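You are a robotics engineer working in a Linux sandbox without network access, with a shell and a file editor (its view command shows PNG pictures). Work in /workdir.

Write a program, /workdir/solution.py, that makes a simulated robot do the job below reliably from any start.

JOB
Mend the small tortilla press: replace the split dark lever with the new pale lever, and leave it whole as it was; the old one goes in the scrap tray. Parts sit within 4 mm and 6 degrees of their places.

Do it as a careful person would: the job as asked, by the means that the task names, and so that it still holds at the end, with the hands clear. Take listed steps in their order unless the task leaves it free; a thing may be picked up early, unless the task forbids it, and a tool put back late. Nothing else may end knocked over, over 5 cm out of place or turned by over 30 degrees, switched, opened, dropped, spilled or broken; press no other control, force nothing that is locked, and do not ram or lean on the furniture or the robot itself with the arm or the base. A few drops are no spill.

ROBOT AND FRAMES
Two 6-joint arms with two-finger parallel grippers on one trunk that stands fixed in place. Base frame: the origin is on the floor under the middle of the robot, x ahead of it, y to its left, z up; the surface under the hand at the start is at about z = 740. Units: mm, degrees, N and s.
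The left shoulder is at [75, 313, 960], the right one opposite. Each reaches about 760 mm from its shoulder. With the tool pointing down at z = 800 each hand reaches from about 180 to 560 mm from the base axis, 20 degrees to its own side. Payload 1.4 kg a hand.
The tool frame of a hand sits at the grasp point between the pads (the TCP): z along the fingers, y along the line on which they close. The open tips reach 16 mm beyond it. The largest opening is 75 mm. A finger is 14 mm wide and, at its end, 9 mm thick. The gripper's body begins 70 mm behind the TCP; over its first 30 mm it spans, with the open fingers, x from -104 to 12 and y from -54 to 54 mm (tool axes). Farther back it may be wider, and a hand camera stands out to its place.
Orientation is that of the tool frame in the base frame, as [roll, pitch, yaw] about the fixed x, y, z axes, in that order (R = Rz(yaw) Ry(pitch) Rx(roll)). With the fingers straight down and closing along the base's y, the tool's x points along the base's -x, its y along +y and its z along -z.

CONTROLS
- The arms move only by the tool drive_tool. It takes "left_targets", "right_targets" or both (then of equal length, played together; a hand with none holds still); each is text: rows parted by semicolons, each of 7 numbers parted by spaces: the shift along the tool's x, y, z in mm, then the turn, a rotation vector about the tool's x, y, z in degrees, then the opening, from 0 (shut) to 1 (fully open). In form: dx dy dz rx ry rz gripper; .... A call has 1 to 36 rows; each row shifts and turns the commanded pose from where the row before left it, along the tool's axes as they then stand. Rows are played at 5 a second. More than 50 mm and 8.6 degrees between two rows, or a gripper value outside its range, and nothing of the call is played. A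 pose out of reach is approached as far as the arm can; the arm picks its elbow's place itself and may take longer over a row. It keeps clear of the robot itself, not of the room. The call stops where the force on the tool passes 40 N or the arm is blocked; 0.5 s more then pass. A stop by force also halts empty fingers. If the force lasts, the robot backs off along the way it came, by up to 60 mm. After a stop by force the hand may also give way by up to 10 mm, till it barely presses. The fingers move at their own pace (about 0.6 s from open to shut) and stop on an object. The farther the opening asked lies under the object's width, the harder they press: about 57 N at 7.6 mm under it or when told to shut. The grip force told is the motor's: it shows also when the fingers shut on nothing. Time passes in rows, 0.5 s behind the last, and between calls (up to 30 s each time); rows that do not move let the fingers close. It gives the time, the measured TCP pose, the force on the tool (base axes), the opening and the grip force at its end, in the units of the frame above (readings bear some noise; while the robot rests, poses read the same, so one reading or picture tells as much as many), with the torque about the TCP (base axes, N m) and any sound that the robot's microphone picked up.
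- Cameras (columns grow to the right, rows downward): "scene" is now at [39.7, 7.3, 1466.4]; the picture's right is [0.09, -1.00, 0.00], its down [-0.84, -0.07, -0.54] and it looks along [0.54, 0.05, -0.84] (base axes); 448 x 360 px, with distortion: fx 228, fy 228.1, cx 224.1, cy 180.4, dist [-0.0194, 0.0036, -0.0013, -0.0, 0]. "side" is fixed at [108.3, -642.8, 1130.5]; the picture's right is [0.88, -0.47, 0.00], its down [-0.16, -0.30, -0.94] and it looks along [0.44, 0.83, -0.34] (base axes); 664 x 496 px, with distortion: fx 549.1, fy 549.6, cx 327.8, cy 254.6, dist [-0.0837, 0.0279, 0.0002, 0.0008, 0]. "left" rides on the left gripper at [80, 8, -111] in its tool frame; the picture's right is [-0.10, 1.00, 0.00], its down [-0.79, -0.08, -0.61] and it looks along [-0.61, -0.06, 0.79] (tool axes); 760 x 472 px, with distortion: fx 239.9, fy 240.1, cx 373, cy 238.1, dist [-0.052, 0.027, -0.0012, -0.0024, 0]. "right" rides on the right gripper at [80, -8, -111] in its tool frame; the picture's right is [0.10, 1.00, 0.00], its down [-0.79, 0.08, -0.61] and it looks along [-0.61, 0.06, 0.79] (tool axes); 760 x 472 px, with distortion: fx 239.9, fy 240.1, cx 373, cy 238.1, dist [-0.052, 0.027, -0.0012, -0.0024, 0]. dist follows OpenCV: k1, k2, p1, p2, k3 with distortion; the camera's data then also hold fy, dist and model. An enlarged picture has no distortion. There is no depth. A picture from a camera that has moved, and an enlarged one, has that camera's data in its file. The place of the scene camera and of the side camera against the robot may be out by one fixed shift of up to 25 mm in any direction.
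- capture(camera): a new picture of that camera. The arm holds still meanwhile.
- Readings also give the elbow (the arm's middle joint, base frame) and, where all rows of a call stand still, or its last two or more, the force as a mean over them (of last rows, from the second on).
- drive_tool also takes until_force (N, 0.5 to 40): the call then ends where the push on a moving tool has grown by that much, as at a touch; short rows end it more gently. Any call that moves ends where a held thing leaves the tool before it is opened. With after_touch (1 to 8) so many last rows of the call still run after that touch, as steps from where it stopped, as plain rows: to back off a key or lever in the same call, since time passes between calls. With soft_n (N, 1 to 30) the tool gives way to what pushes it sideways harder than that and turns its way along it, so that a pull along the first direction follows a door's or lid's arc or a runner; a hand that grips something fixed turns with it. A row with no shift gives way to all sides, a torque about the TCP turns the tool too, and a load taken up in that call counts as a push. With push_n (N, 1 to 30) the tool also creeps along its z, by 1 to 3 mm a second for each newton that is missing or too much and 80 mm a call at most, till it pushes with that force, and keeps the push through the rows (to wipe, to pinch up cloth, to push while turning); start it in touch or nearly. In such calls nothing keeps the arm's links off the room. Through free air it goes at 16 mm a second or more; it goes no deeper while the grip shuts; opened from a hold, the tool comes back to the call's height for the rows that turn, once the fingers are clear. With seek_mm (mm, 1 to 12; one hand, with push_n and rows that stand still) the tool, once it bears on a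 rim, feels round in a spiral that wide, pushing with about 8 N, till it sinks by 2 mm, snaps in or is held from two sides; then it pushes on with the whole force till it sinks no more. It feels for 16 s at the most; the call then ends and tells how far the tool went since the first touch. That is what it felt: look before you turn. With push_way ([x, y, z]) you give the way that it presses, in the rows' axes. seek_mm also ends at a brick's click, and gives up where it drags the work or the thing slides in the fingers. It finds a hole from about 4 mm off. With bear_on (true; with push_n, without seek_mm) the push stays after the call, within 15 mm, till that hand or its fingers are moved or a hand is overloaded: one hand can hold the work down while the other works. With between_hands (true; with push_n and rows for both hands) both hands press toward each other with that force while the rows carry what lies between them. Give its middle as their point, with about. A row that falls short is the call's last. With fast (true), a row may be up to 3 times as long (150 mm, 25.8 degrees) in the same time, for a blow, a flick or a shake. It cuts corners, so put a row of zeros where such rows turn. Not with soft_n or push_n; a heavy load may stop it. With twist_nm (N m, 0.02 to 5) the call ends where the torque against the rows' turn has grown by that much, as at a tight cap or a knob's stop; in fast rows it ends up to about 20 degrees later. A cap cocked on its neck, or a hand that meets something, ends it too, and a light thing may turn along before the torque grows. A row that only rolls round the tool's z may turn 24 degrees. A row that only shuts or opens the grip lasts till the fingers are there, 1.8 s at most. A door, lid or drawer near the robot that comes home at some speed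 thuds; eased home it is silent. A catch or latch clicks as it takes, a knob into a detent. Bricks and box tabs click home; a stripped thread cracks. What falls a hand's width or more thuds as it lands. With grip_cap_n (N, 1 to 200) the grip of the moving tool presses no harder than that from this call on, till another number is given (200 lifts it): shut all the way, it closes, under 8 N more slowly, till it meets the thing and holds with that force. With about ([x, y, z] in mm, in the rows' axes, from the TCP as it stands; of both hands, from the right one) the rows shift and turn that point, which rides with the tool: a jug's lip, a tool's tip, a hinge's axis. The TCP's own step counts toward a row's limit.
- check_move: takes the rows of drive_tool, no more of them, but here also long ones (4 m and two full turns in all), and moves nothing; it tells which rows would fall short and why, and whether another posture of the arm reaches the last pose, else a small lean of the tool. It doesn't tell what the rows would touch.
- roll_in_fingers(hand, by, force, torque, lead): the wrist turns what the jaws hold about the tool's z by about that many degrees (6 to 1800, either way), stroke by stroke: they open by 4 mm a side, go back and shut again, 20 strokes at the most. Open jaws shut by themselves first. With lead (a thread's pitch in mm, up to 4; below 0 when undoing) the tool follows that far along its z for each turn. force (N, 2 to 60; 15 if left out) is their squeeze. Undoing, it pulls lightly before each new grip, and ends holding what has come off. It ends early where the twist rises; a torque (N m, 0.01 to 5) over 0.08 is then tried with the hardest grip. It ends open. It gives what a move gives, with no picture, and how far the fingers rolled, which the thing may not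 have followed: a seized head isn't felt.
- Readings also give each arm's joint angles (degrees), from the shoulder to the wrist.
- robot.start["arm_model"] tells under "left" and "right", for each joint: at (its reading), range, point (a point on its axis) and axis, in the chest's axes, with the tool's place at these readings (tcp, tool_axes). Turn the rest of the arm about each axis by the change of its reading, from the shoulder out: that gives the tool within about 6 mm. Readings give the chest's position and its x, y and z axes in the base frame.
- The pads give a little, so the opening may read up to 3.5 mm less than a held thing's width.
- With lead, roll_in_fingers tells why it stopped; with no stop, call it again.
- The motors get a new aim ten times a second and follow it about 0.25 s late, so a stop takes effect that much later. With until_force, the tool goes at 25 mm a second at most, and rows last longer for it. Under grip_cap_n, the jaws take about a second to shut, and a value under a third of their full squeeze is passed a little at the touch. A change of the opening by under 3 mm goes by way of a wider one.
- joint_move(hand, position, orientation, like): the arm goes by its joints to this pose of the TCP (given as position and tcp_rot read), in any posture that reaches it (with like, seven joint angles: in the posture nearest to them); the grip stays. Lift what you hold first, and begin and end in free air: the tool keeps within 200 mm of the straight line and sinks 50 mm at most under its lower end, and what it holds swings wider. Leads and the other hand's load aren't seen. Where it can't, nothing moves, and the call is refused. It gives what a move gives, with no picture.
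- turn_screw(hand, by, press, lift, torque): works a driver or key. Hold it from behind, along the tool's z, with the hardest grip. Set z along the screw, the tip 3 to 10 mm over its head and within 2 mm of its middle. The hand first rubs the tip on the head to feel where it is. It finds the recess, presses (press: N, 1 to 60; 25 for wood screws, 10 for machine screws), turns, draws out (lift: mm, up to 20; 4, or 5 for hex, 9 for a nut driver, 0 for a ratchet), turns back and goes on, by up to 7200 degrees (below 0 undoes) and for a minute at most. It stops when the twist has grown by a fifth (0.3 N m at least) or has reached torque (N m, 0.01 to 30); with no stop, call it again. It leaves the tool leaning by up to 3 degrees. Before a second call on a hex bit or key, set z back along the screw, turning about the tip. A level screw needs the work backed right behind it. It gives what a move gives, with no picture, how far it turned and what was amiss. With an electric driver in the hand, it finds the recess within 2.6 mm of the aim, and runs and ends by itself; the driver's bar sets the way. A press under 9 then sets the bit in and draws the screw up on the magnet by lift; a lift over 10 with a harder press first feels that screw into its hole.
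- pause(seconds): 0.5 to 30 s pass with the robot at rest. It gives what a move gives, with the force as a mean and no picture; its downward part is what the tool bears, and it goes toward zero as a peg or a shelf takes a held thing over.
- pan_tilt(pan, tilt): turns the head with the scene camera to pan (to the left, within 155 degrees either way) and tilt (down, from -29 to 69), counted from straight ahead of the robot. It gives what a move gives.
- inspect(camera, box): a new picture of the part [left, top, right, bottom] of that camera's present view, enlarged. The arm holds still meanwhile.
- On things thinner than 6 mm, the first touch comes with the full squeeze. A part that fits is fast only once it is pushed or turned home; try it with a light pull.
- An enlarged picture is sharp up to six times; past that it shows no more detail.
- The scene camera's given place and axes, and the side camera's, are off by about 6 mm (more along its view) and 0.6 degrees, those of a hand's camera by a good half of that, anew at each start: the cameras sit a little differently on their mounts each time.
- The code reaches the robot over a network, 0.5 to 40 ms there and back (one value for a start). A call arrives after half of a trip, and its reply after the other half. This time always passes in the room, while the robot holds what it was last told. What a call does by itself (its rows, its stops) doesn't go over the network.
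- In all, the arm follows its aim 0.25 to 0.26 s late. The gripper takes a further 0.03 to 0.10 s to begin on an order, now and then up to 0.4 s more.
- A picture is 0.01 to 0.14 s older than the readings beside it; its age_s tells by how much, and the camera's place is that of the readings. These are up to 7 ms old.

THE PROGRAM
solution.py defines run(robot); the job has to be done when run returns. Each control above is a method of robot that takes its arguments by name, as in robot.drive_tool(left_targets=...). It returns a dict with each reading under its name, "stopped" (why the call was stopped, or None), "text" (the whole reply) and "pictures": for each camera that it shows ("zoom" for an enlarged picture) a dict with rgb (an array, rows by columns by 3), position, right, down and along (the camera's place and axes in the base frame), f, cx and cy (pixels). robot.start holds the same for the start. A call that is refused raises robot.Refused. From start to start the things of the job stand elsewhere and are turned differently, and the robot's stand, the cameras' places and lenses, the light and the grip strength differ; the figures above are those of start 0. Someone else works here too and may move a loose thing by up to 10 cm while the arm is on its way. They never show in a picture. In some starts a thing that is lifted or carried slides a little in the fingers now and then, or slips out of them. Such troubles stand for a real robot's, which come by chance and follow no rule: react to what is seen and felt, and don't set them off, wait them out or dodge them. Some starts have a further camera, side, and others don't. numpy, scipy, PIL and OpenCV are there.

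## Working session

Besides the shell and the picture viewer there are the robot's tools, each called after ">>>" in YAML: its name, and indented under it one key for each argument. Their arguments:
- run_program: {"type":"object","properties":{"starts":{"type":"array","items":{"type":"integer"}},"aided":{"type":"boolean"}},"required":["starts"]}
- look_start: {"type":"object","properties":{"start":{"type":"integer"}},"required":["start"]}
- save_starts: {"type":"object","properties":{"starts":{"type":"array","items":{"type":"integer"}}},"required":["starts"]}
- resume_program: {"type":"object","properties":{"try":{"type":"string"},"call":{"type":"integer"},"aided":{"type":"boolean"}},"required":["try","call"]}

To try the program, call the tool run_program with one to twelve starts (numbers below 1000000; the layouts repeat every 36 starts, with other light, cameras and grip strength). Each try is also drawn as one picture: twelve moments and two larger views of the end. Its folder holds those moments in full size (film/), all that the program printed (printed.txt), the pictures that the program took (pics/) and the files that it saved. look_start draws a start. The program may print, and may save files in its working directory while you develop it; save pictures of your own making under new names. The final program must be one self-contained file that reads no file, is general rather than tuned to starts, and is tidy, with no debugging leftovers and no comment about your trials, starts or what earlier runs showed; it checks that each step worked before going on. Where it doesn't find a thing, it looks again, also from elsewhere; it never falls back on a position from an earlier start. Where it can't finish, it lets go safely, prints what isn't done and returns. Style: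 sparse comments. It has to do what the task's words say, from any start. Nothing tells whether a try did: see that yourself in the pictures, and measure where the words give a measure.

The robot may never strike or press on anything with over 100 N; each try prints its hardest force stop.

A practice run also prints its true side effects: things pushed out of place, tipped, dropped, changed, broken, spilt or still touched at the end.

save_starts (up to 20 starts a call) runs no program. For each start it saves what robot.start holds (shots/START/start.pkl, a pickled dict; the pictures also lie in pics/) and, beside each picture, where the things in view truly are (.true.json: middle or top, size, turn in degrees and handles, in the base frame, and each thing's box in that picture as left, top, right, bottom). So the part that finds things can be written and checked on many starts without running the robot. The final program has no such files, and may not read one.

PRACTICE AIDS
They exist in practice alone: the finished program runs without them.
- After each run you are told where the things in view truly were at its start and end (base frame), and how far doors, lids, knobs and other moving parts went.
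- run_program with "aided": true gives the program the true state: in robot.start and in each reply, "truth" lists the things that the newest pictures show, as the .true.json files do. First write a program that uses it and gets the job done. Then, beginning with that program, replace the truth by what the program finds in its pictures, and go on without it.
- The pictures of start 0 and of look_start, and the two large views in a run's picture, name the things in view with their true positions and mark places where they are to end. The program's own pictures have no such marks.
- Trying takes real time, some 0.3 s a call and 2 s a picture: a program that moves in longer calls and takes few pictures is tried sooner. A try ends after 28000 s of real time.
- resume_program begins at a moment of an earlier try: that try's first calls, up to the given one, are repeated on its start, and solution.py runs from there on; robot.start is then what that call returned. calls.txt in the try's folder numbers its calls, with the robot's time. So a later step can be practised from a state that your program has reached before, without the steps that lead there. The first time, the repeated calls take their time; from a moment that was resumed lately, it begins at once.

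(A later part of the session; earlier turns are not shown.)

```bash
cd /workdir; sed -n 560,1100p solution.py
```

```text
    def learn_pose(self, T):
        dip, yaw, roll = np.degrees(wrist_angles(np.radians(self.q[0]), T))
        self.bias[3:] = wrap([dip + 90 - self.q[1] - self.q[2], yaw, roll] - self.q[3:])
        self.shift = self.shift + T[:3, 3] - self.pose[:3, 3]

    def joints_for(self, T):
        return joints(self.hand, frame(-self.shift) @ T) - self.bias

    def leeway(self, T):
        """Degrees left to the nearest joint limit, or to an elbow too straight to steer; negative out of reach."""
        q = self.joints_for(T)
        return np.nan_to_num(np.minimum(q - LOW - [0, 0, 14, 0, 0, 0], HIGH - q).min(-1), nan=-99.0)

    def trunk_gap(self, T):
        """How far the hand is from where the robot holds it back to protect itself."""
        return BODIES["robot"].gap(tool_at(self.hand, np.nan_to_num(self.joints_for(T))), gripper_balls(AJAR)) - 5

    def friction(self, q, way):
        """How far each joint's aim must lead for it to move that way."""
        reach = norm(apply(tool_at(self.hand, q), WRIST)[:2] - BASE[self.hand][:2])
        usual = np.array([[0.55, 0.0035 * reach, 0.95, 1.15, 1.05, 0.8],
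                          [0.55, max(0.8, 0.0072 * reach - 0.7), 1.3, 1.35, 1.05, 0.8]]) * self.drag
        return way * np.where(way > 0, usual[0], usual[1])

    def send(self, aims, hold=0, **options):
        rows = []
        for q in aims:
            T = tool_at(self.hand, np.clip(q, LOW, HIGH))
            whole = inv(self.aim) @ T
            for left in range(int(max(norm(whole[:3, 3]) / 45, norm(turn_of(whole)) / 8)) + 1, 0, -1):
                step = inv(self.aim) @ T
                rows.append(np.round(np.r_[step[:3, 3], turn_of(step)] / left, 3))
                self.aim = self.aim @ frame(rows[-1][:3], turn(rows[-1][3:]))
        rows += [np.zeros(6)] * hold
        for i in range(0, len(rows), 36):
            text = ";".join(" ".join(f"{v:.3f}" for v in (*row, self.opening / OPEN)) for row in rows[i:i + 36])
            reply = self.robot.drive_tool(**{self.hand + "_targets": text}, **options)
            self.note(reply)
            if reply["stopped"] or any("out of reach" in key for key in reply):
                self.anchor(reply)
                self.other.anchor(reply)
                raise Trouble(f"the {self.hand} arm fell short: {reply['stopped'] or 'out of reach'}")

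    def anchor(self, reply):
        """Commands the pose that was read, as a stop leaves both arms' rows counting from an unknown one."""
        self.note(reply)
        self.aim = self.read
        position, orientation, like = (reply[f"{self.hand}_{key}"] for key in ("position", "tcp_rot", "joint angles"))
        self.note(self.robot.joint_move(hand=self.hand, position=position, orientation=orientation, like=like))

    def lead(self, aims, way, turned, hold=1):
        """Plays joint aims, and learns the friction of the joints that moved on from where they last turned."""
        self.q = turned
        self.send(aims, hold)
        lag, usual = aims[-1] - self.q, self.friction(self.q, way)
        for j in np.flatnonzero(way * (self.q - turned) > 0.12):
            gain, side = np.clip(lag[j] / usual[j], 0.55, 1.45) ** 0.4, int(way[j] < 0)
            self.drag[side, j] = np.clip(self.drag[side, j] * gain, 0.4, 1.9)

    def follow(self, path, hold=1):
        """Runs through joint positions with each aim leading by its joint's friction."""
        if np.isnan(path).any():
            raise Trouble(f"a move is out of the {self.hand} hand's reach")
        anchor, turned, way, aims = self.q, self.q, np.zeros(6), []
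        for i, q in enumerate(path):
            ahead = path[min(i + 2, len(path) - 1)] - anchor
            moving = np.abs(ahead) * JOINT_LEVER > 0.35
            turned = np.where(moving & (ahead * way < 0), anchor, turned)
            way = np.where(moving, np.sign(ahead), way)
            anchor = np.where(moving, q, anchor)
            aims.append(q + self.friction(q, way))
        self.lead(aims, way, turned, hold)

    def glide(self, *poses, step=12.0):
        """Straight lines from pose to pose."""
        path = []
        for a, b in zip((self.pose,) + poses, poses):
            shift, spin = b[:3, 3] - a[:3, 3], turn_of(inv(a) @ b)
            n = int(max(norm(shift), 4 * norm(spin)) / step) + 1
            s = np.arange(1, n + 1)[:, None] / n
            path.extend(self.joints_for(frame(a[:3, 3] + shift * s, a[:3, :3] @ turn(spin * s))))
        self.follow(np.array(path))

    def swing(self, corners, step=4.0):
        """Straight lines in the joints from corner to corner, through free air."""
        path = []
        for a, b in zip([self.q, *corners], corners):
            n = int(np.ceil(np.abs((b - a) * JOINT_PACE).max() / step))
            path.extend(np.linspace(a, b, n + 1)[1:])
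        self.follow(np.array(path + [corners[-1]]), hold=2)

    def offset(self, T, q):
        D = inv(T) @ self.pose_at(q)
        return np.r_[D[:3, 3], 1.2 * turn_of(D)]

    def miss(self, T):
        return norm(self.offset(T, self.q))

    def correction(self, T):
        """The joint steps that best make up the way to T, sparing joints whose jerk would outweigh their help."""
        off = self.offset(T, self.q)
        J = np.column_stack([self.offset(T, q) - off for q in self.q + 0.1 * np.eye(6)]) / 0.1 * JOINT_SETS[:, None]
        steps = -np.linalg.solve(J.swapaxes(1, 2) @ J + 0.4 * np.eye(6), (off @ J)[..., None])
        left = ((J @ steps)[..., 0] + off) ** 2 + 0.12 ** 2 * (J ** 2).sum(2)
        return steps[left.sum(1).argmin(), :, 0]

    def settle(self, T, within=0.8, tries=12):
        """Creeps up on a pose close by: a joint that sticks is led a little farther each time."""
        for attempt in range(tries):
            if self.miss(T) < within * 1.12 ** attempt:
                break
            step, last = self.correction(T), joints(self.hand, self.aim)
            way = np.sign(step)
            usual = np.abs(self.friction(self.q, way))
            aim = self.q + step + way * np.clip(way * (last - self.q) + 0.05, 0.85 * usual, usual + 0.9)
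            aim = np.where(way, aim, joints(self.hand, self.read))
            self.lead([(last + aim) / 2, aim], way, self.q)
        self.relax()

    def relax(self):
        self.send([joints(self.hand, self.read)])

    def fingers(self, opening, **options):
        self.opening = opening
        self.send([], hold=3, **options)

    def balls(self):
        balls = gripper_balls(self.opening if self.load is None else self.width)
        if self.load is None:
            return balls
        return np.vstack([balls, np.c_[apply(self.hold, LEVER_SPINE), LEVER_BALLS[:, 3] + 1]])

    def look(self, points=None, margin=12.0):
        """A picture from the hand, enlarged onto the points if some are given."""
        camera = self.pose @ self.mount
        if points is None:
            picture = self.robot.capture(camera=self.hand)["pictures"][self.hand]
        else:
            box = Lens(self.lens, camera).box(points, margin)
            picture = self.robot.inspect(camera=self.hand, box=box)["pictures"]["zoom"]
        if self.table_colour is None:
            self.table_colour = table_colour(picture)
        view = View(picture, camera, self.table_colour)
        view.hide_gripper(self.pose, self.width)
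        view.hide_behind(ROBOT_EDGE + self.origin)
        return view

    def learn_mount(self):
        box = Lens(self.lens, self.mount).box(np.vstack([FINGER_OUTLINE + Y * s * self.width / 2 for s in (-1, 1)]), 18)
        picture = self.robot.inspect(camera=self.hand, box=box)["pictures"]["zoom"]
        error, share = mount_error(View(picture, self.mount, ORIGIN), self.width)
        if share < 0.5:
            raise Trouble(f"the {self.hand} camera doesn't show its fingers")
        self.mount = frame(error) @ self.mount


# ---------------------------------------------------------------- the room

WORDS = {"press": "press", "tray": "scrap tray", "old": "dark lever", "new": "pale lever", "pin": "pin"}
HEIGHT = {"press": TABLE + PIVOT_HEIGHT, "tray": TABLE, "old": TABLE + 14, "new": TABLE + 14}
REGION = np.stack(np.meshgrid(np.arange(150.0, 800, 5), np.arange(-460.0, 440, 5), [TABLE], indexing="ij"), -1)[:, :, 0]
PIN_BERTH = 8.0
UNDERSIDE = np.array([[[x, y, 0] for y in (-7, 7)] for x in np.arange(-9.0, 282, 5)])


def levelled(name, T, height, eye):
    """The pose laid level with its middle at that height on the same line of sight."""
    middle = BODIES[name].middle
    ray = apply(T, middle) - eye
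    return about(Z, heading(T[:, 0]), eye + ray * (height - eye[2]) / ray[2]) @ frame(-middle)


class Room:
    """Where things are, as last seen."""

    def __init__(self, robot):
        self.robot = robot
        self.at = {"robot": frame(), "table": frame()}
        robot.pan_tilt(pan=0, tilt=60)
        self.lens = self.table_colour = self.top = None
        self.setbacks, self.refuted, self.balked = 0, [], []
        self.on_side = self.fallen = False

    def varied(self, cost, by):
        """Stirs up costs after setbacks, so that the next try goes another way."""
        return cost + by * min(self.setbacks, 4) * np.random.default_rng(self.setbacks).random(cost.shape)

    def things(self):
        return {name: T for name, T in self.at.items() if name in WORDS}

    def clearance(self, poses, balls, without=()):
        return np.min([BODIES[name].gap(inv(T) @ poses, balls) - PIN_BERTH * (name == "pin")
                       for name, T in self.at.items() if name not in without], 0)

    def inside_table(self, points):
        """How far each point is within the table's edge."""
        inward = unit(np.roll(self.top, -1, 0) - self.top)[:, ::-1] * [-1, 1]
        return ((points[..., None, :2] - self.top) * inward).sum(-1).min(-1)

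    def on_press(self, name):
        return inv(self.at["press"]) @ self.at[name]

    def in_slot(self, name):
        return name in self.at and bool((np.abs(self.on_press(name)[:3, 3]) < [25, 8, 12]).all())

    def in_tray(self, name):
        if not {name, "tray"} <= self.at.keys():
            return False
        ends = apply(inv(self.at["tray"]) @ self.at[name], LEVER_SPINE[[0, -1]])
        return bool((np.abs(ends) < [178, 50, 32]).all())

    def move(self, name, T):
        if name == "press" and name in self.at:
            for rider in ["pin"] + [lever for lever in ("old", "new") if self.in_slot(lever)]:
                self.at[rider] = T @ self.on_press(rider)
        self.at[name] = T

    def look(self, points, margin):
        if self.lens is None:
            self.lens = self.robot.capture(camera="scene")["pictures"]["scene"]
        box = Lens(self.lens, camera_pose(self.lens)).box(points, margin)
        picture = self.robot.inspect(camera="scene", box=box)["pictures"]["zoom"]
        if self.table_colour is None:
            self.table_colour = table_colour(picture)
        view = View(picture, camera_pose(picture), self.table_colour)
        if self.top is None:
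            self.find_table(view)
        view.hide([[x, y, TABLE] for x in (0, self.top[:, 0].min()) for y in (-700, 700)])
        view.confine("old", np.insert(self.top, 2, TABLE, 1))  # the floor is as dark as that lever
        return view

    def find_table(self, view):
        bare = cv2.morphologyEx(np.uint8(view.odds_at("table", REGION) > 0.6), cv2.MORPH_OPEN, np.ones((3, 3))) > 0
        wide = bare.sum(1) > 44
        if not wide.any():
            raise Trouble("the table isn't to be seen")
        bare[:wide.argmax()] = False
        self.top = cv2.convexHull(REGION[bare][:, :2].astype(np.float32))[:, 0].astype(float)
        white = (view.odds_at("leaflet", REGION) > 0.7) & (self.inside_table(REGION) > 15)
        white = cv2.morphologyEx(np.uint8(white), cv2.MORPH_OPEN, np.ones((1, 25))) > 0
        foot = REGION[white.argmax(0), np.arange(white.shape[1]), :2][white.any(0)]
        if len(foot) > 30:
            dx, dy, x, y = cv2.fitLine(foot.astype(np.float32), cv2.DIST_L1, 0, 0.01, 0.01)[:, 0]
            middle = (foot[0, 1] + foot[-1, 1]) / 2
            self.at["leaflet"] = (about(Z, -np.degrees(np.arctan(dx / dy)), (x + (middle - y) * dx / dy, middle, TABLE))
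                                  @ about(Y, 25))

    def rest(self, name, poses):
        """Lets a lever down from level poses till it bears on the table or on what stands there."""
        if BODIES[name] is not LEVER:
            return poses
        points = spread(poses, UNDERSIDE.reshape(-1, 3))
        floor = np.full(points.shape[:2], TABLE)
        on_pale = name == "old" and self.at["new"][2, 3] < HEIGHT["new"] + 5
        for support in ["press", "tray"] + ["new"] * int(on_pale):
            x, y, _ = apply(inv(self.at[support]), points).transpose(2, 0, 1)
            for box in (box for box in BODIES[support].shapes if box is not LID_HANDLE):
                over = (x > box.lo[0] - 1) & (x < box.hi[0] + 1) & (y > box.lo[1] - 1) & (y < box.hi[1] + 1)
                floor = np.maximum(floor, over * (box.hi[2] + self.at[support][2, 3]))
        floor, dips = floor.reshape(len(poses), -1, 2).max(2), np.arange(-30, 31, 1.5)
        heights = np.array([(floor + slope * (UNDERSIDE[:, 0, 0] - BALANCE)).max(1) for slope in np.tan(np.radians(dips))])
        lift = heights.min(0) + 14 - poses[:, 2, 3]
        return poses @ about(Y, dips[heights.argmin(0)], X * BALANCE + np.outer(lift, Z)) @ frame(-X * BALANCE)

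    def fit(self, view, name, guess):
        """A thing's pose near a guess, and the shares of its contour and its colour that agree with the picture."""
        middle = BODIES[name].middle
        others = {"old": guess, "pin": guess} if name == "press" else {"press": self.at["press"]}
        T, share = locate(view, name, guess, grid((24, 3), (9, 3), 0, 0, 0, (4, 2)), [15, 15, 10, 0.5, 0.5, 4], others, 1)
        height = apply(guess, middle)[2] if BODIES[name] is LEVER else HEIGHT[name] + middle[2]
        rested = self.rest(name, levelled(name, T, height, view.pose[:3, 3])[None])[0]
        afloat = max(abs(apply(rested, middle)[2] - height) - 6, 0)
        return rested, share - afloat / 100, colour_match(view, name, T[None], 0.7)[0]

    def ends_agree(self, view, name, T):
        """Whether a lever's colour stops where its ends should be, as far as the picture tells."""
        for end in (-16, 287) if BODIES[name] is LEVER else ():
            strip = grid((34, 1), (5, 5), 0, 0, 0, 0)[:, :3] + [end, 0, -14]
            covered, points = LEVER.hides(apply(inv(T), view.pose[:3, 3]), strip), apply(T, strip)
            seen = view.shows(view.project(points)) & (self.inside_table(points) > 10)
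            on, off = (view.odds_at(name, points)[seen & part] for part in (covered, ~covered))
            if min(len(on), len(off)) > 30 and view.scale(points.mean(0)) > 0.9 and on.mean() - off.mean() < 0.15:
                return False
        return True

    def hunt(self, view, name, guesses=()):
        """Looks for a thing anywhere on the table. A lever may also lie on things."""
        middle = BODIES[name].middle
        spots = REGION[::2, ::2].reshape(-1, 3) + Z * (HEIGHT[name] + middle[2] - TABLE)
        spots = spots[self.inside_table(spots) > 0]
        lever = BODIES[name] is LEVER
        guesses, fits = [*guesses, *(self.at[known] for known in [name] + ["press"] * lever if known in self.at)], []
        for up in (0, 40, 78) if lever else (0,):
            guesses += list(search(view, name, spots + Z * up, self.rest, 6))
            fits += [self.fit(view, name, guess) for guess in guesses[len(fits):]]
            T, share, match = max(fits, key=lambda fit: fit[1] + fit[2] - 0.1 * self.times_refuted(name, fit[0]))
            if share + match > 1.2 and T[2, 3] < HEIGHT[name] + 10:
                break
        if share < 0.4 or match < 0.35:
            raise Trouble(f"the {WORDS[name]} isn't to be seen")
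        return T

    def times_refuted(self, name, T):
        return sum(norm(apply(T, LEVER_ENDS) - apply(wrong, LEVER_ENDS)) < 25 for thing, wrong in self.refuted if thing == name)

    def find(self, view, name, glance):
        """Hunts in the head's view, and for a lever once more close up. Failing that, in a glance from elsewhere."""
        try:
            T = self.hunt(view, name)
            if BODIES[name] is LEVER:
                T = self.hunt(self.look(apply(T, LEVER_ENDS), 70), name, nudge(T, LEVER.middle, grid(0, 0, 0, 0, 0, (180, 180))[1:]))
            return T
        except Trouble:
            return self.hunt(glance(), name)

    def survey(self, glance):
        view = self.look(REGION[[0, 0, -1, -1], [0, -1, 0, -1]] + X * 10, 0)
        self.move("press", self.find(view, "press", glance))
        if "pin" not in self.at:
            self.at["pin"] = self.at["old"] = self.at["press"]
        for name in ("tray", "new", "old"):
            if not self.in_slot(name):
                self.at[name] = self.find(view, name, glance)
        if not self.in_slot("new"):
            self.on_side = hole_on_top(self.look(apply(self.at["new"], [ORIGIN]), 60), self.at["new"])


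# ---------------------------------------------------------------- planning

def lever_grips():
    """Tool poses in the lever's frame, and what each costs."""
    poses, costs = [], []
    for x in (5, 62, 80, 120, 160, 190, 262):
        for toward in (0, 180):
            for pitch in (0, 10, 17, 24, 30, 35, 40, 45) if 60 < x < 170 else (0, 15, 30):
                T = grip((x, 0, 8), toward, pitch)
                if LEVER.distance(apply(T, [84, 0, -117])) > 29:
                    poses.append(T)
                    costs.append(abs(x - BALANCE) / 50 + abs(pitch - 20) / 40 + max(pitch - 30, 0) / 8)
    return np.array(poses), np.array(costs)


GRIPS, GRIP_COST = lever_grips()
ONLY_DRAGS = np.abs(GRIPS[:, 0, 3] - BALANCE) > 60
SEATING_COST = np.where(GRIPS[:, 0, 3] > 70, 7, 0.8 * (GRIPS[:, 0, 0] > 0))
BACKED = frame(-Z * 55)


def shows_end(hold):
    """Whether this grip has the lever's end below the camera, so that a picture tells its place lengthwise."""
    return hold[0, 0] < 0 and hold[0, 3] < 85


def clearance(room, arm, poses, balls, without=()):
    return np.minimum(room.clearance(poses, balls, without), arm.trunk_gap(poses))


def gape(room, T):
    """The widest opening for which the fingers have room at T."""
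    widths = np.linspace(AJAR, SNUG, 5)
    gaps = np.array([room.clearance(T, gripper_balls(width), ("old", "new", "pin", "table")) for width in widths])
    return widths[np.argmax(gaps >= min(6, gaps[-1] - 0.5))]


def grip_costs(room, arm, name, places):
    """For each place of the lever and each grip, how awkward it is; infinite where it can't be done."""
    tools = places[:, None] @ GRIPS
    leeway = np.minimum(arm.leeway(tools), arm.leeway(frame(Z * 40) @ tools) + 4)
    gap = np.zeros(leeway.shape)
    gap[leeway > 3] = clearance(room, arm, tools[leeway > 3], gripper_balls(SNUG), (name, "table"))
    cost = (GRIP_COST + np.maximum(22 - leeway, 0) ** 2 / 60 + np.maximum(16 - gap, 0) ** 2 / 100
            + 2 * np.maximum(7 - leeway, 0) + np.maximum(5 - gap, 0))
    return np.where((leeway > 3) & (gap > -1), cost, np.inf)


def free_places(room, name):
    """Places on the table where the lever could be laid, and how cramped each is."""
    spots = REGION[::3, ::4].reshape(-1, 3) + Z * 14
    spots = spots[(room.inside_table(spots) > 30) & (room.clearance(frame(spots), np.zeros((1, 4)), (name, "table")) > 26)]
    places = (about(Z, np.arange(0, 360, 10.0), spots[:, None]) @ frame(-X * BALANCE)).reshape(-1, 4, 4)
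    support = room.inside_table(spread(places, LEVER_SPINE[[2, 10]])).min(1)
    places, support = places[support > 16], support[support > 16]
    column = np.vstack([LEVER_BALLS + [0, 0, up, -1] for up in (0, 42, 84)])
    gap = room.clearance(places, column, (name, "table"))
    cramped = np.maximum(45 - gap, 0) ** 2 / 250 + np.maximum(45 - support, 0) ** 2 / 300
    return places[gap > 12], cramped[gap > 12]


def at_slot(x, y, z, yaw=0.0):
    """The lever's pose on the press, by the middle of its square end."""
    return about(Z, yaw, (x, y, z)) @ frame(X * 16)


def slot_mouth(side):
    return at_slot(29, -4 * side, 3, 16 * side)


def open_sides(room):
    """The sides to which the lever's handle has room to swing on its way into the slot."""
    mouths = room.at["press"] @ [slot_mouth(-1), slot_mouth(1)]
    gaps = room.clearance(mouths, LEVER_BALLS, ("press", "pin", "old", "new", "table"))
    return np.array([-1, 1])[gaps >= min(20, gaps.max())]


def seating_costs(room, arm, name):
    costs = grip_costs(room, arm, name, room.at["press"] @ [frame(), *map(slot_mouth, open_sides(room))])
    return np.maximum(costs[:1], costs[1:].min(0)) + SEATING_COST


def leaned(arm, places):
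    """Poses of a lever that lies between the hands, rolled by 45 degrees toward that hand."""
    return places @ about(X, -45 * np.sign(BASE[arm.hand][1] * places[..., 0, 0]))


def meeting_costs(room, arm, places):
    backed = arm.leeway(leaned(arm, places)[:, None] @ GRIPS @ BACKED)
    return grip_costs(room, arm, "new", leaned(arm, places)) + np.maximum(15 - backed, 0)


def destination(room, arms, name):
    """Where the lever may end, and what each arm's grips cost there."""
    if name == "old":
        goals = room.at["tray"] @ about(Z, [0, 180], Z * 18) @ frame(-LEVER.middle)
        costs = [grip_costs(room, arm, name, goals) for arm in arms]
    elif room.on_side:
        spots = grid((60, 30), (80, 40), (30, 30), 0, 0, (30, 15)) + [400, 0, 920, 0, 0, 0]
        goals = room.at["robot"] @ about(Z, spots[:, 5] + [[0], [180]], spots[:, :3]).reshape(-1, 4, 4) @ frame(-X * BALANCE)
        goals = goals[room.clearance(goals, LEVER_BALLS, (name,)) > 40]
        overhang = np.maximum(-room.inside_table(spread(goals, LEVER_SPINE)).min(1, keepdims=True), 0)
        own = np.array([meeting_costs(room, arm, goals) for arm in arms]) + overhang / 30
        costs = own + np.stack([own[::-1, :, (np.abs(GRIPS[:, 0, 3] - x) > 90) & ~ONLY_DRAGS].min(2, initial=np.inf)
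                                for x in GRIPS[:, 0, 3]], 2)
    else:
        goals, costs = room.at["press"][None], [seating_costs(room, arm, name) for arm in arms]
    return goals, np.where(ONLY_DRAGS, np.inf, costs)


def plan_move(room, arms, name):
    """The arm, grip and place for the lever's next move: to a goal, or to where a new grip can take it on."""
    take = np.array([grip_costs(room, arm, name, room.at[name][None]) for arm in arms])
    for spot in room.balked:
        take += 3 * (np.linalg.norm((room.at[name] @ GRIPS)[:, :3, 3] - spot, axis=1) < 25)
    goals, give = destination(room, arms, name)
    cost, places = take + give, goals
    if cost.min() > 5:
        stops, cramped = free_places(room, name)
        there = np.array([grip_costs(room, arm, name, stops) for arm in arms])
        onward = (there + give.min(1, keepdims=True)).min((0, 2))
        freed = np.minimum(onward, there[..., ~ONLY_DRAGS].min((0, 2)) + give.min() + 4)
        way = np.linalg.norm(spread(stops, LEVER_SPINE) - apply(room.at[name], LEVER_SPINE), axis=2).mean(1)
        later = np.where(ONLY_DRAGS, np.where(way < 70, freed + 4, np.inf)[:, None], onward[:, None])
        cost = np.concatenate([cost, take + there + later + (cramped + way / 300 + 2)[:, None]], 1)
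        places = np.concatenate([goals, stops])
    if not np.isfinite(cost.min()):
        raise Trouble(f"no way found to move the {WORDS[name]}")
    a, p, g = np.unravel_index(room.varied(cost, 0.25).argmin(), cost.shape)
    last = "scrap" if name == "old" else "turn" if room.on_side else "seat"
    return arms[a], GRIPS[g], places[p], last if p < len(goals) else "drag" if ONLY_DRAGS[g] else "relay"


def inward(arm, T):
    return unit((BASE[arm.hand] - T[:3, 3]) * [1, 1, 0])


def vantage(room, arm, T, back, up):
    """The reachable, clear pose nearest to T drawn back toward its camera's side and raised."""
    changes = grid((60, 20), (60, 20), (45, 15), 0, 0, 0)[:, :3]
    changes = changes[(changes[:, 1] >= 0) & (changes[:, 2] >= -0.35 * up)]
    poses = frame((changes + [back, 0, up]) @ [unit(T[:3, 0] * [1, 1, 0]), inward(arm, T), Z]) @ T
    cost = (np.linalg.norm(changes * [1, 1.5, 1], axis=1) + 30 * np.maximum(6 - arm.leeway(poses), 0)
            + 20 * np.maximum(12 - clearance(room, arm, poses, arm.balls()), 0))
    return poses[cost.argmin()]


def past_trunk(arm, poses, marks):
    """For each pose of the hand and each mark, whether the robot's own trunk leaves the camera's view free."""
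    eyes = (poses @ arm.mount)[:, None, :3, 3]
    rays, ledge = marks - eyes, ROBOT_EDGE + arm.origin - eyes
    return (ledge[..., 0] < -10) | (ledge[..., 0] * rays[..., 2] > ledge[..., 2] * (rays[..., 0] - 15))


def blur(arm, poses, marks):
    """For each pose of the hand and each mark, how far off and how flat the camera sees it."""
    cameras = poses @ arm.mount
    rays = marks - cameras[:, None, :3, 3]
    right, down = np.moveaxis(unit(rays @ cameras[:, :3, :3])[..., :2], -1, 0)
    seen = (np.abs(right) < 0.72) & (down > -0.55) & (down < np.where(np.abs(right) > 0.5, 0.1, -0.12))
    return np.where(seen & past_trunk(arm, poses, marks), (rays ** 2).sum(2) / np.maximum(-rays[..., 2], 1), 1200)


def easiest(room, arm, poses, cost):
    return poses[np.argmin(room.varied(cost, 12) + 40 * np.maximum(8 - arm.leeway(poses), 0)
                           + 30 * np.maximum(16 - clearance(room, arm, poses, arm.balls()), 0))]


def viewpoint(room, arm, T, marks):
    """A pose above T from which the hand's camera looks steeply down on one of the marks."""
    changes = grid((160, 40), (80, 40), (35, 35), 0, (15, 15), (60, 30))
    way = unit(T[:3, 0] * [1, 1, 0])
    places = T[:3, 3] + (changes[:, :3] + Z * 90) @ [way, np.cross(Z, way), Z]
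    poses = about(Z, changes[:, 5], places) @ frame(ORIGIN, T[:3, :3]) @ about(Y, changes[:, 4])
    return easiest(room, arm, poses, 0.25 * blur(arm, poses, marks).min(1) + 0.7 * np.abs(changes[:, 3:]).sum(1)
                   + 0.5 * np.linalg.norm(places - T[:3, 3], axis=1))


def pivot_viewpoint(room, arm, out):
    """A pose from which the hand's camera looks down on the lever's end and on the pin, that far out."""
    changes = grid((60, 20), (20, 20), (20, 20), (15, 15), (30, 15), (75, 15))
    cameras = changes[:, :3] + [-45, -25 - 0.6 * out, 173]
    poses = (room.at["press"] @ about(Z, changes[:, 5], cameras) @ grip(ORIGIN, 0)
             @ frame(ORIGIN, turn(changes[:, 3:] * [1, 1, 0])) @ frame(-arm.mount[:3, 3]))
    marks = apply(room.at["press"], [[-16, 0, 14], [0, -50 - out, 0]])
    return easiest(room, arm, poses, blur(arm, poses, marks).max(1) / 3 + np.abs(changes) @ [0.6, 1, 0.8, 1.5, 1, 0.4])


def route(room, arm, goal):
    """Joint positions to pass so that the gripper and its load keep clear of things, and the load over the table."""
    def detours(T):
        q = arm.joints_for(frame([up * Z + back * inward(arm, T) for up in (0, 30, 70, 120) for back in (0, 50, 120)]) @ T)
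        return q[((q > LOW + 1) & (q < HIGH - 1)).all(1)]

    end = arm.joints_for(goal)
    if np.isnan(end).any():
        raise Trouble(f"a place is out of the {arm.hand} hand's reach")
    ways = np.array([[arm.q, a, b, end] for a in [arm.q, *detours(arm.pose)] for b in [end, *detours(goal)]])
    samples = np.concatenate([np.linspace(ways[:, i], ways[:, i + 1], n, axis=1) for i, n in enumerate((6, 22, 6))], 1)
    poses = arm.pose_at(samples)
    gaps = clearance(room, arm, poses, arm.balls())
    risk = np.maximum(28 - gaps, 0) ** 2 / 40 + 100 * (gaps < 2)
    if arm.load:
        risk += np.maximum(45 - room.inside_table(poses[..., :3, 3]), 0) ** 2 / 500
    best = (np.abs(np.diff(samples, axis=1) * JOINT_PACE).max(2) * (1 + risk[:, 1:])).sum(1).argmin()
    if gaps[best].min() < min(2, gaps[best, 0] - 1, gaps[best, -1] - 1):
        raise Trouble(f"no clear way for the {arm.hand} hand")
    return ways[best, 1:]


# ---------------------------------------------------------------- the job

KNOB_GRIPS = np.array([grip((0, -58 - 1.5 * i, 7 + 1.6 * i), 90, 45 - 5 * i) for i in range(4)])
```

```bash
cd /workdir; sed -n 1100,1640p solution.py
```

```text
KNOB_GRIPS = np.array([grip((0, -58 - 1.5 * i, 7 + 1.6 * i), 90, 45 - 5 * i) for i in range(4)])
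KNOB = np.array([0.0, -45.5, 0.0])
LID_GRIP = grip((112, -112, -36), 90, 40)
CHEEK_HOLE = np.array([0.0, -24.0, 0.0])
DRAWN = 56.4
CLEAR = 54.3
LOOSE = 58.8
HOME = 2.5
TRAY_CORNERS = np.array([[x, y, 35] for x in (-180, 180) for y in (-40, 40)])


def resting_pin(out):
    """The pin's pose on the press when it is left that far out and sags in its hole."""
    sag = np.interp(out, [0, 25, 45, 54, 60], [0, 1.5, 4, 6.2, 8])
    return about(X, sag, CHEEK_HOLE) @ frame(-Y * out - CHEEK_HOLE)


class Job:
    def __init__(self, robot):
        self.left, self.right = self.arms = Arm(robot, "left"), Arm(robot, "right")
        self.left.other, self.right.other = self.right, self.left
        self.room = Room(robot)
        self.calibrated, self.pulled, self.checked = set(), False, False

    # ---- getting about

    def travel(self, arm, goal):
        arm.swing(route(self.room, arm, goal))

    def rise(self, arm, up):
        arm.glide(vantage(self.room, arm, arm.pose, 0, up), step=7)

    def let_go(self, arm):
        if arm.opening < arm.width:
            arm.fingers(min(arm.width + 10, OPEN))
        arm.fingers(gape(self.room, arm.pose))
        self.rise(arm, 40)

    def park(self, arm):
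        side = 1 if arm is self.left else -1
        rest = grip((250, side * 480, 980), side * 43, 20)
        if arm.miss(rest) > 50:
            self.travel(arm, rest)

    # ---- seeing

    def glance(self):
        """A view from a hand held high over the table, from another place after each setback."""
        tries = self.room.setbacks
        arm = self.arms[tries % 2]
        spot = BASE[arm.hand] * [0, 0.2, 1] + [300 + tries % 3 * 90, 0, 50]
        self.travel(arm, vantage(self.room, arm, grip(spot, 0, 20), 0, 20))
        view = arm.look()
        self.park(arm)
        return view

    def survey(self):
        for arm in self.arms:
            self.park(arm)
        before = self.room.at.get("press")
        self.room.survey(self.glance)
        if before is not None and norm((self.room.at["press"] - before)[:3, 3]) > 25:
            self.calibrated.clear()
        for arm in (self.right, self.left):
            if arm not in self.calibrated:
                self.calibrate(arm)

    def calibrate(self, arm):
        """Matches the arm's readings to the room by a look at the press."""
        room = self.room
        self.park(arm.other)
        arm.bias, arm.shift = np.zeros(6), np.zeros(3)
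        middle = apply(room.at["press"], [110, 0, 0])
        for swerve, back in ((0, 70), (-30, 90), (30, 50)):
            spot = grip(middle, heading(middle - BASE[arm.hand]) + swerve, 12)
            reachable = [b for b in range(back, 300, 15) if arm.leeway(frame(Z * 80 + b * inward(arm, spot)) @ spot) > 15]
            self.travel(arm, frame(Z * 80 + reachable[0] * inward(arm, spot)) @ spot)
            arm.relax()
            arm.learn_mount()
            view = arm.look()
            fits = []
            for tilt in grid(0, 0, 0, (4, 4), (4, 4), 0)[[4, 1, 3, 5, 7]]:
                T = nudge(room.at["press"], PRESS.middle, tilt)
                for offsets, count in ((grid((60, 4), (60, 4), 0, 0, 0, (9, 3)), 5), (grid((8, 2), (8, 2), 0, 0, 0, 0), 2)):
                    T, share = locate(view, "press", T, offsets, [20, 20, 20, 5, 5, 5], {"old": T, "pin": T}, count)
                fits.append((T, share))
                if share > 0.72:
                    break
            T, share = max(fits, key=lambda fit: fit[1])
            if share > 0.62:
                arm.learn_pose(room.at["press"] @ inv(T) @ arm.pose)
                self.calibrated.add(arm)
                arm.origin = (arm.pose - arm.read)[:3, 3]
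                room.at["robot"] = frame(np.mean([known.origin for known in self.calibrated], 0))
                return
        raise Trouble(f"the {arm.hand} hand doesn't see the press")

    def in_sight(self, arm):
        return {**self.room.things(), **({arm.load: arm.pose @ arm.hold} if arm.load else {})}

    def see_load(self, arm, view):
        """Measures how the lever lies in the fingers. Tells whether the picture showed it."""
        if not 22 < arm.width < 32:
            raise Trouble(f"the {WORDS[arm.load]} has left the fingers")
        held, tool = arm.pose @ arm.hold, inv(arm.hold)
        T, share = locate(view, arm.load, held, grid((30, 2), 0, (4, 4), 0, (12, 3), 0), [15, 1, 3, 1, 8, 1],
                          self.room.things(), centre=tool[:3, 3])
        slid = (inv(T) @ arm.pose - tool)[0, 3]
        if share > 0.5:
            arm.hold = inv(arm.pose) @ T @ frame(X * slid * (not shows_end(tool) and abs(slid) < 11))
        return share > 0.5

    def see(self, arm, name, view=None):
        """Finds a thing again from the hand. Tells how far off it was."""
        room, view = self.room, view or arm.look()
        if arm.load:
            self.see_load(arm, view)
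        before = room.at[name]
        tilt = 2 if name == "press" else 6 if apply(before, LEVER_SPINE)[:, 2].max() > HEIGHT[name] + 12 else 1
        offsets = grid((72, 3) if BODIES[name] is LEVER else (24, 2), (15, 3), (7, 7), 0, 0, (3, 1.5))
        T, share = locate(view, name, before, offsets, [12, 12, 8, tilt, tilt, 3], self.in_sight(arm), 3)
        likeness = share + colour_match(view, name, T[None])[0]
        if share < 0.5 or likeness < (0.78 if share > 0.56 else 1.2) or share < 0.75 and not room.ends_agree(view, name, T):
            room.refuted.append((name, before))
            raise Trouble(f"the {WORDS[name]} isn't where it was")
        if name == "press":
            flat = about(Z, heading(T[:, 0]), (*T[:2, 3], HEIGHT[name]))
            arm.learn_pose(flat @ inv(T) @ arm.pose)
            view.pose, T = arm.pose @ arm.mount, flat
        room.move(name, T)
        marks = [ORIGIN, X * 100]
        return np.linalg.norm(apply(T, marks) - apply(before, marks), axis=1).max()

    def see_pin(self, view):
        room = self.room
        T, share = locate(view, "pin", room.at["pin"], grid(0, (63, 1.5), 0, 0, 0, 0), [0.7, 8, 0.3, 1, 0, 3],
                          room.things(), centre=apply(inv(room.on_press("pin")), CHEEK_HOLE))
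        if share < 0.38 or view.odds_at("pin", apply(T, [KNOB]))[0] < 0.5:
            raise Trouble("the pin isn't to be seen in its hole")
        room.at["pin"] = T
        room.at["pin"] = room.at["press"] @ resting_pin(self.pin_out())

    def see_slot(self, arm, view):
        """Measures the press and the lever in its slot."""
        room = self.room
        moved = self.see(arm, "press", view)
        for name in filter(room.in_slot, ("old", "new")):
            T, share = locate(view, name, room.at[name], grid((14, 1), 0, 0, 0, 0, (4, 2)), [5, 1.5, 1, 0.5, 1, 1.5],
                              room.things(), centre=ORIGIN)
            if share < 0.45:
                del room.at[name]
                raise Trouble(f"the {WORDS[name]} isn't between the cheeks")
            room.at[name] = T
        return moved

    # ---- the press

    def too_far(self):
        room = self.room
        return room.in_slot("old") and room.at["press"][0, 3] > 500 and seating_costs(room, self.left, "old").min() > 4.5

    def pull_closer(self):
        """Slides the press a little toward the robot by the grip of its lid."""
        arm, room = self.left, self.room
        self.park(arm.other)
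        arm.opening = AJAR
        self.travel(arm, frame(Z * 40) @ room.at["press"] @ LID_GRIP)
        arm.relax()
        if self.see(arm, "press") > 15:
            return
        arm.glide(room.at["press"] @ LID_GRIP, step=6)
        arm.settle(room.at["press"] @ LID_GRIP, 1.5)
        arm.fingers(0, grip_cap_n=200)
        if not 22 < arm.width < 30:
            raise Trouble("the fingers missed the lid's grip")
        self.pulled, held = True, inv(arm.pose) @ room.at["press"]
        goal = frame(-33 * room.at["press"][:3, 1]) @ arm.pose
        arm.glide(goal, step=3)
        arm.settle(goal, 4, 3)
        room.move("press", arm.pose @ held)
        self.let_go(arm)
        self.see(arm, "press")

    # ---- the pin

    def pin_out(self):
        return apply(inv(self.room.on_press("pin")), CHEEK_HOLE)[1] - CHEEK_HOLE[1]

    def check_pivot(self):
        """Measures from above how far the pin is out and where the lever lies between the cheeks."""
        arm, room = self.left, self.room
        self.park(arm.other)
        arm.opening = AJAR
        for _ in range(3):
            out = self.pin_out()
            above = pivot_viewpoint(room, arm, out)
            if arm.miss(above) > 12:
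                self.travel(arm, above)
                arm.relax()
            view = arm.look()
            moved = self.see_slot(arm, view)
            self.see_pin(view)
            if moved < 20 and abs(self.pin_out() - out) < 4:
                break
        if room.in_slot("new"):
            room.on_side = self.pin_out() > 24 and hole_on_top(view, room.at["new"])
        self.checked = True

    def at_knob(self):
        return self.room.at["press"] @ frame(apply(self.room.on_press("pin"), KNOB) - KNOB)

    def grasp_knob(self):
        arm, room = self.left, self.room
        tools = np.array([self.at_knob(), *room.at["press"] @ frame([ORIGIN, -Y * DRAWN])])[:, None] @ KNOB_GRIPS
        room_left = np.minimum(arm.leeway(tools), clearance(room, arm, tools, arm.balls(), ("press", "pin", "old", "new")))
        sight = past_trunk(arm, tools[0], apply(room.at["press"], [[0, 0, -50], [0, 0, -90]])).sum(1)
        hold = KNOB_GRIPS[room.varied(np.minimum(room_left.min(0), 14) + 3 * sight, 0.5).argmax()]
        self.travel(arm, frame(Z * 30) @ self.at_knob() @ hold)
        arm.relax()
        if self.see(arm, "press") > 15:
            raise Trouble("the press was moved")
        arm.glide(self.at_knob() @ hold, step=6)
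        for _ in range(3):
            for _ in range(3):
                arm.settle(self.at_knob() @ hold)
                self.see(arm, "press")
                if arm.miss(self.at_knob() @ hold) < 1.7:
                    break
            arm.fingers(0, grip_cap_n=22)
            if 20 < arm.width < 26:
                return hold
            hold = frame((0, -1.5, 1.5) if arm.width > 26 else (0, 2, -1.5)) @ hold
            arm.fingers(AJAR)
        raise Trouble("the fingers missed the pin's knob")

    def slide_pin(self, stops):
        """Takes the knob and moves it along the hole, stop by stop. Where the tip catches, it is aimed a little aside."""
        arm, room = self.left, self.room
        self.checked = False
        hold = self.grasp_knob()
        level = frame(KNOB, (inv(room.on_press("pin")) @ hold)[:3, :3])
        knob = apply(inv(arm.pose) @ room.at["pin"], KNOB) * [1, 0, 1]
        aims = [ORIGIN, 2.5 * X, -2.5 * X, 2 * Z, -2 * Z]

        def move(out, within, tries):
            goal = room.at["press"] @ nudge(frame(), CHEEK_HOLE, np.r_[0, 0, -0.3, aims[0]]) @ frame(-Y * out) @ level @ frame(-knob)
            arm.glide(goal, step=2.5)
            arm.settle(goal, within, tries)
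            room.at["pin"] = room.at["press"] @ frame(Y * (apply(inv(room.at["press"]) @ arm.pose, knob) - KNOB)[1])
            if self.dragged(arm):
                raise Trouble("the pin takes the press along")
            return arm.miss(goal) < 5

        for out in stops:
            while not (move(out, 0.7, 12) if out == DRAWN else move(out, 1.5, 3)):
                del aims[0]
                if not aims or out > self.pin_out():
                    raise Trouble("the pin sticks")
                move(min(self.pin_out() + 3, DRAWN), 1.5, 3)
        room.at["pin"] = room.at["press"] @ resting_pin(self.pin_out())
        self.let_go(arm)

    def dragged(self, arm):
        press = self.room.at["press"]
        T, share = locate(arm.look(), "press", press, grid((6, 2), (20, 2), 0, 0, 0, (4, 2)), [4, 8, 3, 1, 1, 3],
                          self.room.things())
        return share > 0.56 and norm(T[:3, 3] - press[:3, 3]) > 5

    def draw_pin(self):
        self.slide_pin([out for out in (14, 34) if out > self.pin_out() + 5] + [DRAWN])

    def drive_pin(self):
        """Pushes the pin into the far cheek and then, with a fresh grip on the knob, home."""
        out = self.pin_out()
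        self.slide_pin([out] + [stop for stop in ((42, 30, 20, 12) if out > 24 else (10, -2)) if stop < out - 4])

    # ---- the levers

    def lever_seated(self):
        room = self.room
        return room.in_slot("new") and not room.on_side and abs(room.on_press("new")[0, 3]) < (1.3 if self.pin_out() > 24 else 3)

    def see_lever(self, arm, name):
        return self.see_slot(arm, arm.look()) if self.room.in_slot(name) else self.see(arm, name)

    def grasp(self, arm, name, hold):
        room = self.room
        self.park(arm.other)
        arm.opening = gape(room, room.at[name] @ hold)
        self.travel(arm, viewpoint(room, arm, room.at[name] @ hold, apply(room.at[name], LEVER_ENDS)))
        arm.relax()
        if self.see_lever(arm, name) > 30:
            return False
        arm.opening = gape(room, room.at[name] @ hold)
        self.travel(arm, frame(Z * 32) @ room.at[name] @ hold)
        arm.relax()
        from_above = room.at[name]
        if self.see_lever(arm, name) > 15:
            return False
        if not shows_end(hold):
            room.at[name] = room.at[name] @ frame(X * (inv(room.at[name]) @ from_above)[0, 3])
        goal = room.at[name] @ hold
        arm.settle(frame(Z * 30) @ goal, (arm.opening - 28) / 4, 5)
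        arm.glide(goal, step=7)
        if arm.miss(goal) < 13:
            arm.settle(goal, 0.9 if room.in_slot(name) else 1.5)
        if arm.miss(goal) > 7:
            room.balked.append(goal[:3, 3])
            raise Trouble(f"the hand doesn't get to the {WORDS[name]}")
        arm.fingers(0, grip_cap_n=200)
        if not 21 < arm.width < 30:
            raise Trouble(f"the fingers missed the {WORDS[name]}")
        seen = inv(room.at.pop(name)) @ arm.pose
        arm.load = name
        arm.hold = inv(grip(seen[:3, 3] * [1, 0, 1], 180 * (hold[0, 0] > 0), np.degrees(np.arccos(-seen[2, 2]))))
        return True

    def release(self, arm):
        room, name = self.room, arm.load
        room.at[name], arm.load = arm.pose @ arm.hold, None
        if room.in_slot(name):
            room.at[name] = room.at["press"] @ frame(room.on_press(name)[:3, 3] * [1, 0.5, 0])
            self.checked = False
        self.let_go(arm)

    def lift(self, arm):
        """Lifts the lever till its end is clear of the cheeks, or else puts it back."""
        press = self.room.at["press"]
        if LID_HANDLE.distance(apply(inv(press) @ arm.pose @ arm.hold, LEVER_SPINE) + Z * 40).min() < 18:
            arm.glide(frame(Z * 3 - 38 * press[:3, 1]) @ arm.pose, step=4)
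        low, hold = arm.pose, arm.hold
        arm.glide(frame(Z * 40) @ low, step=5)
        if arm.miss(frame(Z * 40) @ low) > 10:
            arm.settle(frame(Z * 40) @ low, 7, 4)
        if not self.see_load(arm, arm.look()) or (arm.pose @ arm.hold - low @ hold)[2, 3] < 22:
            name, arm.hold = arm.load, hold
            arm.glide(low, step=5)
            self.release(arm)
            raise Trouble(f"the {WORDS[name]} doesn't come up")

    def lay(self, arm, place):
        self.travel(arm, frame(Z * 40) @ place @ inv(arm.hold))
        self.see_load(arm, arm.look())
        goal = frame(Z * 1.5) @ place @ inv(arm.hold)
        arm.glide(frame(Z * 30) @ goal, goal, step=7)
        arm.settle(goal, 2.5, 3)
        name = arm.load
        self.release(arm)
        self.room.at[name] = place

    def set_down(self, arm):
        room = self.room
        places, cramped = free_places(room, arm.load)
        tools = places @ inv(arm.hold)
        gap = clearance(room, arm, tools, gripper_balls(SNUG), ("table",))
        cost = (cramped + np.maximum(16 - gap, 0) + np.maximum(20 - arm.leeway(tools), 0)
                + np.abs(np.nan_to_num(arm.joints_for(tools)) - arm.q).max(1) / 30)
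        self.lay(arm, places[cost.argmin()])

    def hand_over(self, giver, place):
        """Turns a lever upright: the other hand takes it in the air by its other two faces and lays it down."""
        room, name, taker = self.room, giver.load, giver.other
        self.travel(giver, leaned(giver, place) @ inv(giver.hold))
        giver.relax()
        self.see_load(giver, giver.look())
        room.at[name] = giver.pose @ giver.hold @ inv(leaned(giver, place)) @ leaned(taker, place)
        apart = (np.abs(GRIPS[:, 0, 3] - inv(giver.hold)[0, 3]) > 75) & ~ONLY_DRAGS
        hold = GRIPS[np.where(apart, meeting_costs(room, taker, place[None])[0], np.inf).argmin()]
        taker.opening = AJAR + 10
        self.travel(taker, room.at[name] @ hold @ BACKED)
        taker.relax()
        with suppress(Trouble):
            self.see(taker, name)
        goal = room.at.pop(name) @ hold
        taker.glide(goal, step=6)
        taker.settle(goal, 2, 4)
        taker.fingers(0, grip_cap_n=200)
        empty = taker
        if 22 < taker.width < 32:
            taker.load, taker.hold, giver.load, empty, room.on_side = name, inv(hold), None, giver, False
        empty.fingers(AJAR)
        empty.glide(empty.pose @ BACKED, step=6)
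        self.park(empty)
        if room.on_side:
            raise Trouble(f"the {taker.hand} hand missed the {WORDS[name]}")
        self.set_down(taker)

    def drag(self, arm, place):
        goal = frame(Z * 2) @ place @ inv(arm.hold)
        arm.glide(frame(Z * 3) @ arm.pose, goal, step=4)
        self.release(arm)

    def scrap(self, arm, place):
        room = self.room
        within = inv(room.at["tray"]) @ place
        for _ in range(3):
            self.travel(arm, viewpoint(room, arm, room.at["tray"] @ within @ inv(arm.hold), apply(room.at["tray"], TRAY_CORNERS)))
            if self.see(arm, "tray") < 25:
                break
        self.lay(arm, room.at["tray"] @ within)

    def bring(self, arm, place, within):
        """Brings the held lever to a pose on the press, by sight."""
        room = self.room
        for _ in range(4):
            arm.settle(room.at["press"] @ place @ inv(arm.hold), 0.8 * min(within), 8)
            moved = self.see(arm, "press")
            off = np.abs(inv(room.at["press"]) @ arm.pose @ arm.hold - place)[:3, 3]
            if moved > 7 or off.max() > 14:
                raise Trouble("something is in the lever's way")
            if (off < within).all():
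                break

    def seat(self, arm):
        """Slides the lever in between the cheeks: askew, one corner first, then across and straight."""
        room = self.room

        def tool(place):
            return room.at["press"] @ place @ inv(arm.hold)

        side = max(open_sides(room), key=lambda s: arm.leeway(tool(slot_mouth(s))))
        for _ in range(3):
            self.travel(arm, vantage(room, arm, tool(slot_mouth(side)), 25, 50))
            arm.relax()
            if self.see(arm, "press") < 15:
                break
        arm.glide(tool(frame((6, 0, 25)) @ slot_mouth(side)), tool(slot_mouth(side)), step=5)
        for deeper in (-1, -5, 2.5):
            self.bring(arm, slot_mouth(side), [2, 2, 3])
            corner_in = tool(at_slot(17 + deeper, -4 * side, 3, 16 * side))
            arm.glide(corner_in, step=3)
            arm.settle(corner_in, 1.2, 4)
            arm.glide(*(tool(at_slot(x + deeper, y * side, 3, yaw * side))
                        for x, y, yaw in ((17, 3.5, 16), (12, 3, 9), (4, 1.5, 5))), step=1.5)
            self.see(arm, "press")
            x, y, _ = apply(inv(room.at["press"]) @ arm.pose @ arm.hold, -16 * X)
            if x < 12.5 + min(deeper, 0) and abs(y) < 2.6:
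                break
            arm.glide(tool(slot_mouth(side)), step=4)
        else:
            raise Trouble("the lever doesn't go between the cheeks")
        arm.glide(tool(at_slot(-5, 0, 2)), tool(frame(Z)), step=3)
        self.bring(arm, frame(Z), [0.8, 1.8, 2.5])
        self.release(arm)

    def align(self):
        """Slides the lever along the slot till its hole is in line with the pin."""
        room = self.room
        shift = frame(-room.at["press"][:3, 0] * room.on_press("new")[0, 3])
        costs = np.array([grip_costs(room, arm, "new", room.at["new"][None])[0] for arm in self.arms])
        a, g = np.unravel_index(costs.argmin(), costs.shape)
        arm = self.arms[a]
        if self.grasp(arm, "new", GRIPS[g]):
            arm.relax()
            goal = shift @ arm.pose
            arm.glide(goal, step=2)
            arm.settle(goal, 0.6)
            self.release(arm)

    def move_lever(self, name):
        arm, hold, place, kind = plan_move(self.room, self.arms, name)
        if not self.grasp(arm, name, hold):
            return
        if kind == "drag":
            return self.drag(arm, place)
        self.lift(arm)
        if kind == "relay":
            self.lay(arm, place)
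        elif kind == "turn":
            self.hand_over(arm, place)
        elif kind == "scrap":
            self.scrap(arm, place)
        else:
            self.seat(arm)

    # ---- the whole

    def left_to_do(self):
        states = {"the dark lever isn't seen in the scrap tray": self.room.in_tray("old"),
                  "the pale lever isn't seen in its place": self.checked and self.lever_seated(),
                  "the pin isn't seen to be home": self.checked and self.pin_out() <= HOME}
        return [words for words, done in states.items() if not done]

    def step(self):
        room = self.room
        if not self.pulled and self.too_far():
            self.pull_closer()
        elif not self.checked:
            self.check_pivot()
        elif self.lever_seated() and room.in_tray("old"):
            self.drive_pin()
        elif not CLEAR < self.pin_out() < LOOSE and not self.lever_seated():
            self.draw_pin()
        elif room.in_slot("new") and not room.on_side and not self.lever_seated():
            self.align()
        else:
            scrapped, room.fallen = room.in_tray("old") and not room.fallen, False
            self.move_lever("new" if scrapped else "old")

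    def recover(self):
        """Empties the hands without dropping anything."""
        for arm in sorted(self.arms, key=lambda arm: arm.load is not None):
            with suppress(Trouble):
                arm.relax()
            if arm.load and not 22 < arm.width < 32:
                self.room.fallen, arm.load = arm.load == "old", None
            if arm.load:
                self.park(arm.other)
                self.rise(arm, 50)
                self.set_down(arm)
            elif arm.opening == 0 or arm.pose[2, 3] < HEIGHT["press"] + 60:
                self.let_go(arm)

    def work(self):
        """Steps on till a fresh look shows the job done. After a setback it looks at everything anew."""
        room, unsure = self.room, True
        for _ in range(80):
            try:
                if unsure:
                    self.recover()
                    self.survey()
                    if not self.left_to_do():
                        return print("Done: the pale lever is pinned in the press and the dark one lies in the scrap tray.")
                self.step()
                unsure = not self.left_to_do()
            except (Trouble, room.robot.Refused) as trouble:
                print(f"Setback: {trouble}.")
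                room.setbacks, unsure, self.checked = room.setbacks + 1, True, False
                if room.setbacks > 11:
                    break
        for action in (self.recover, self.recover, self.survey):
            with suppress(Trouble, room.robot.Refused):
                action()
        print("Not done:", "; ".join(self.left_to_do()) + ".")


def run(robot):
    Job(robot).work()
```

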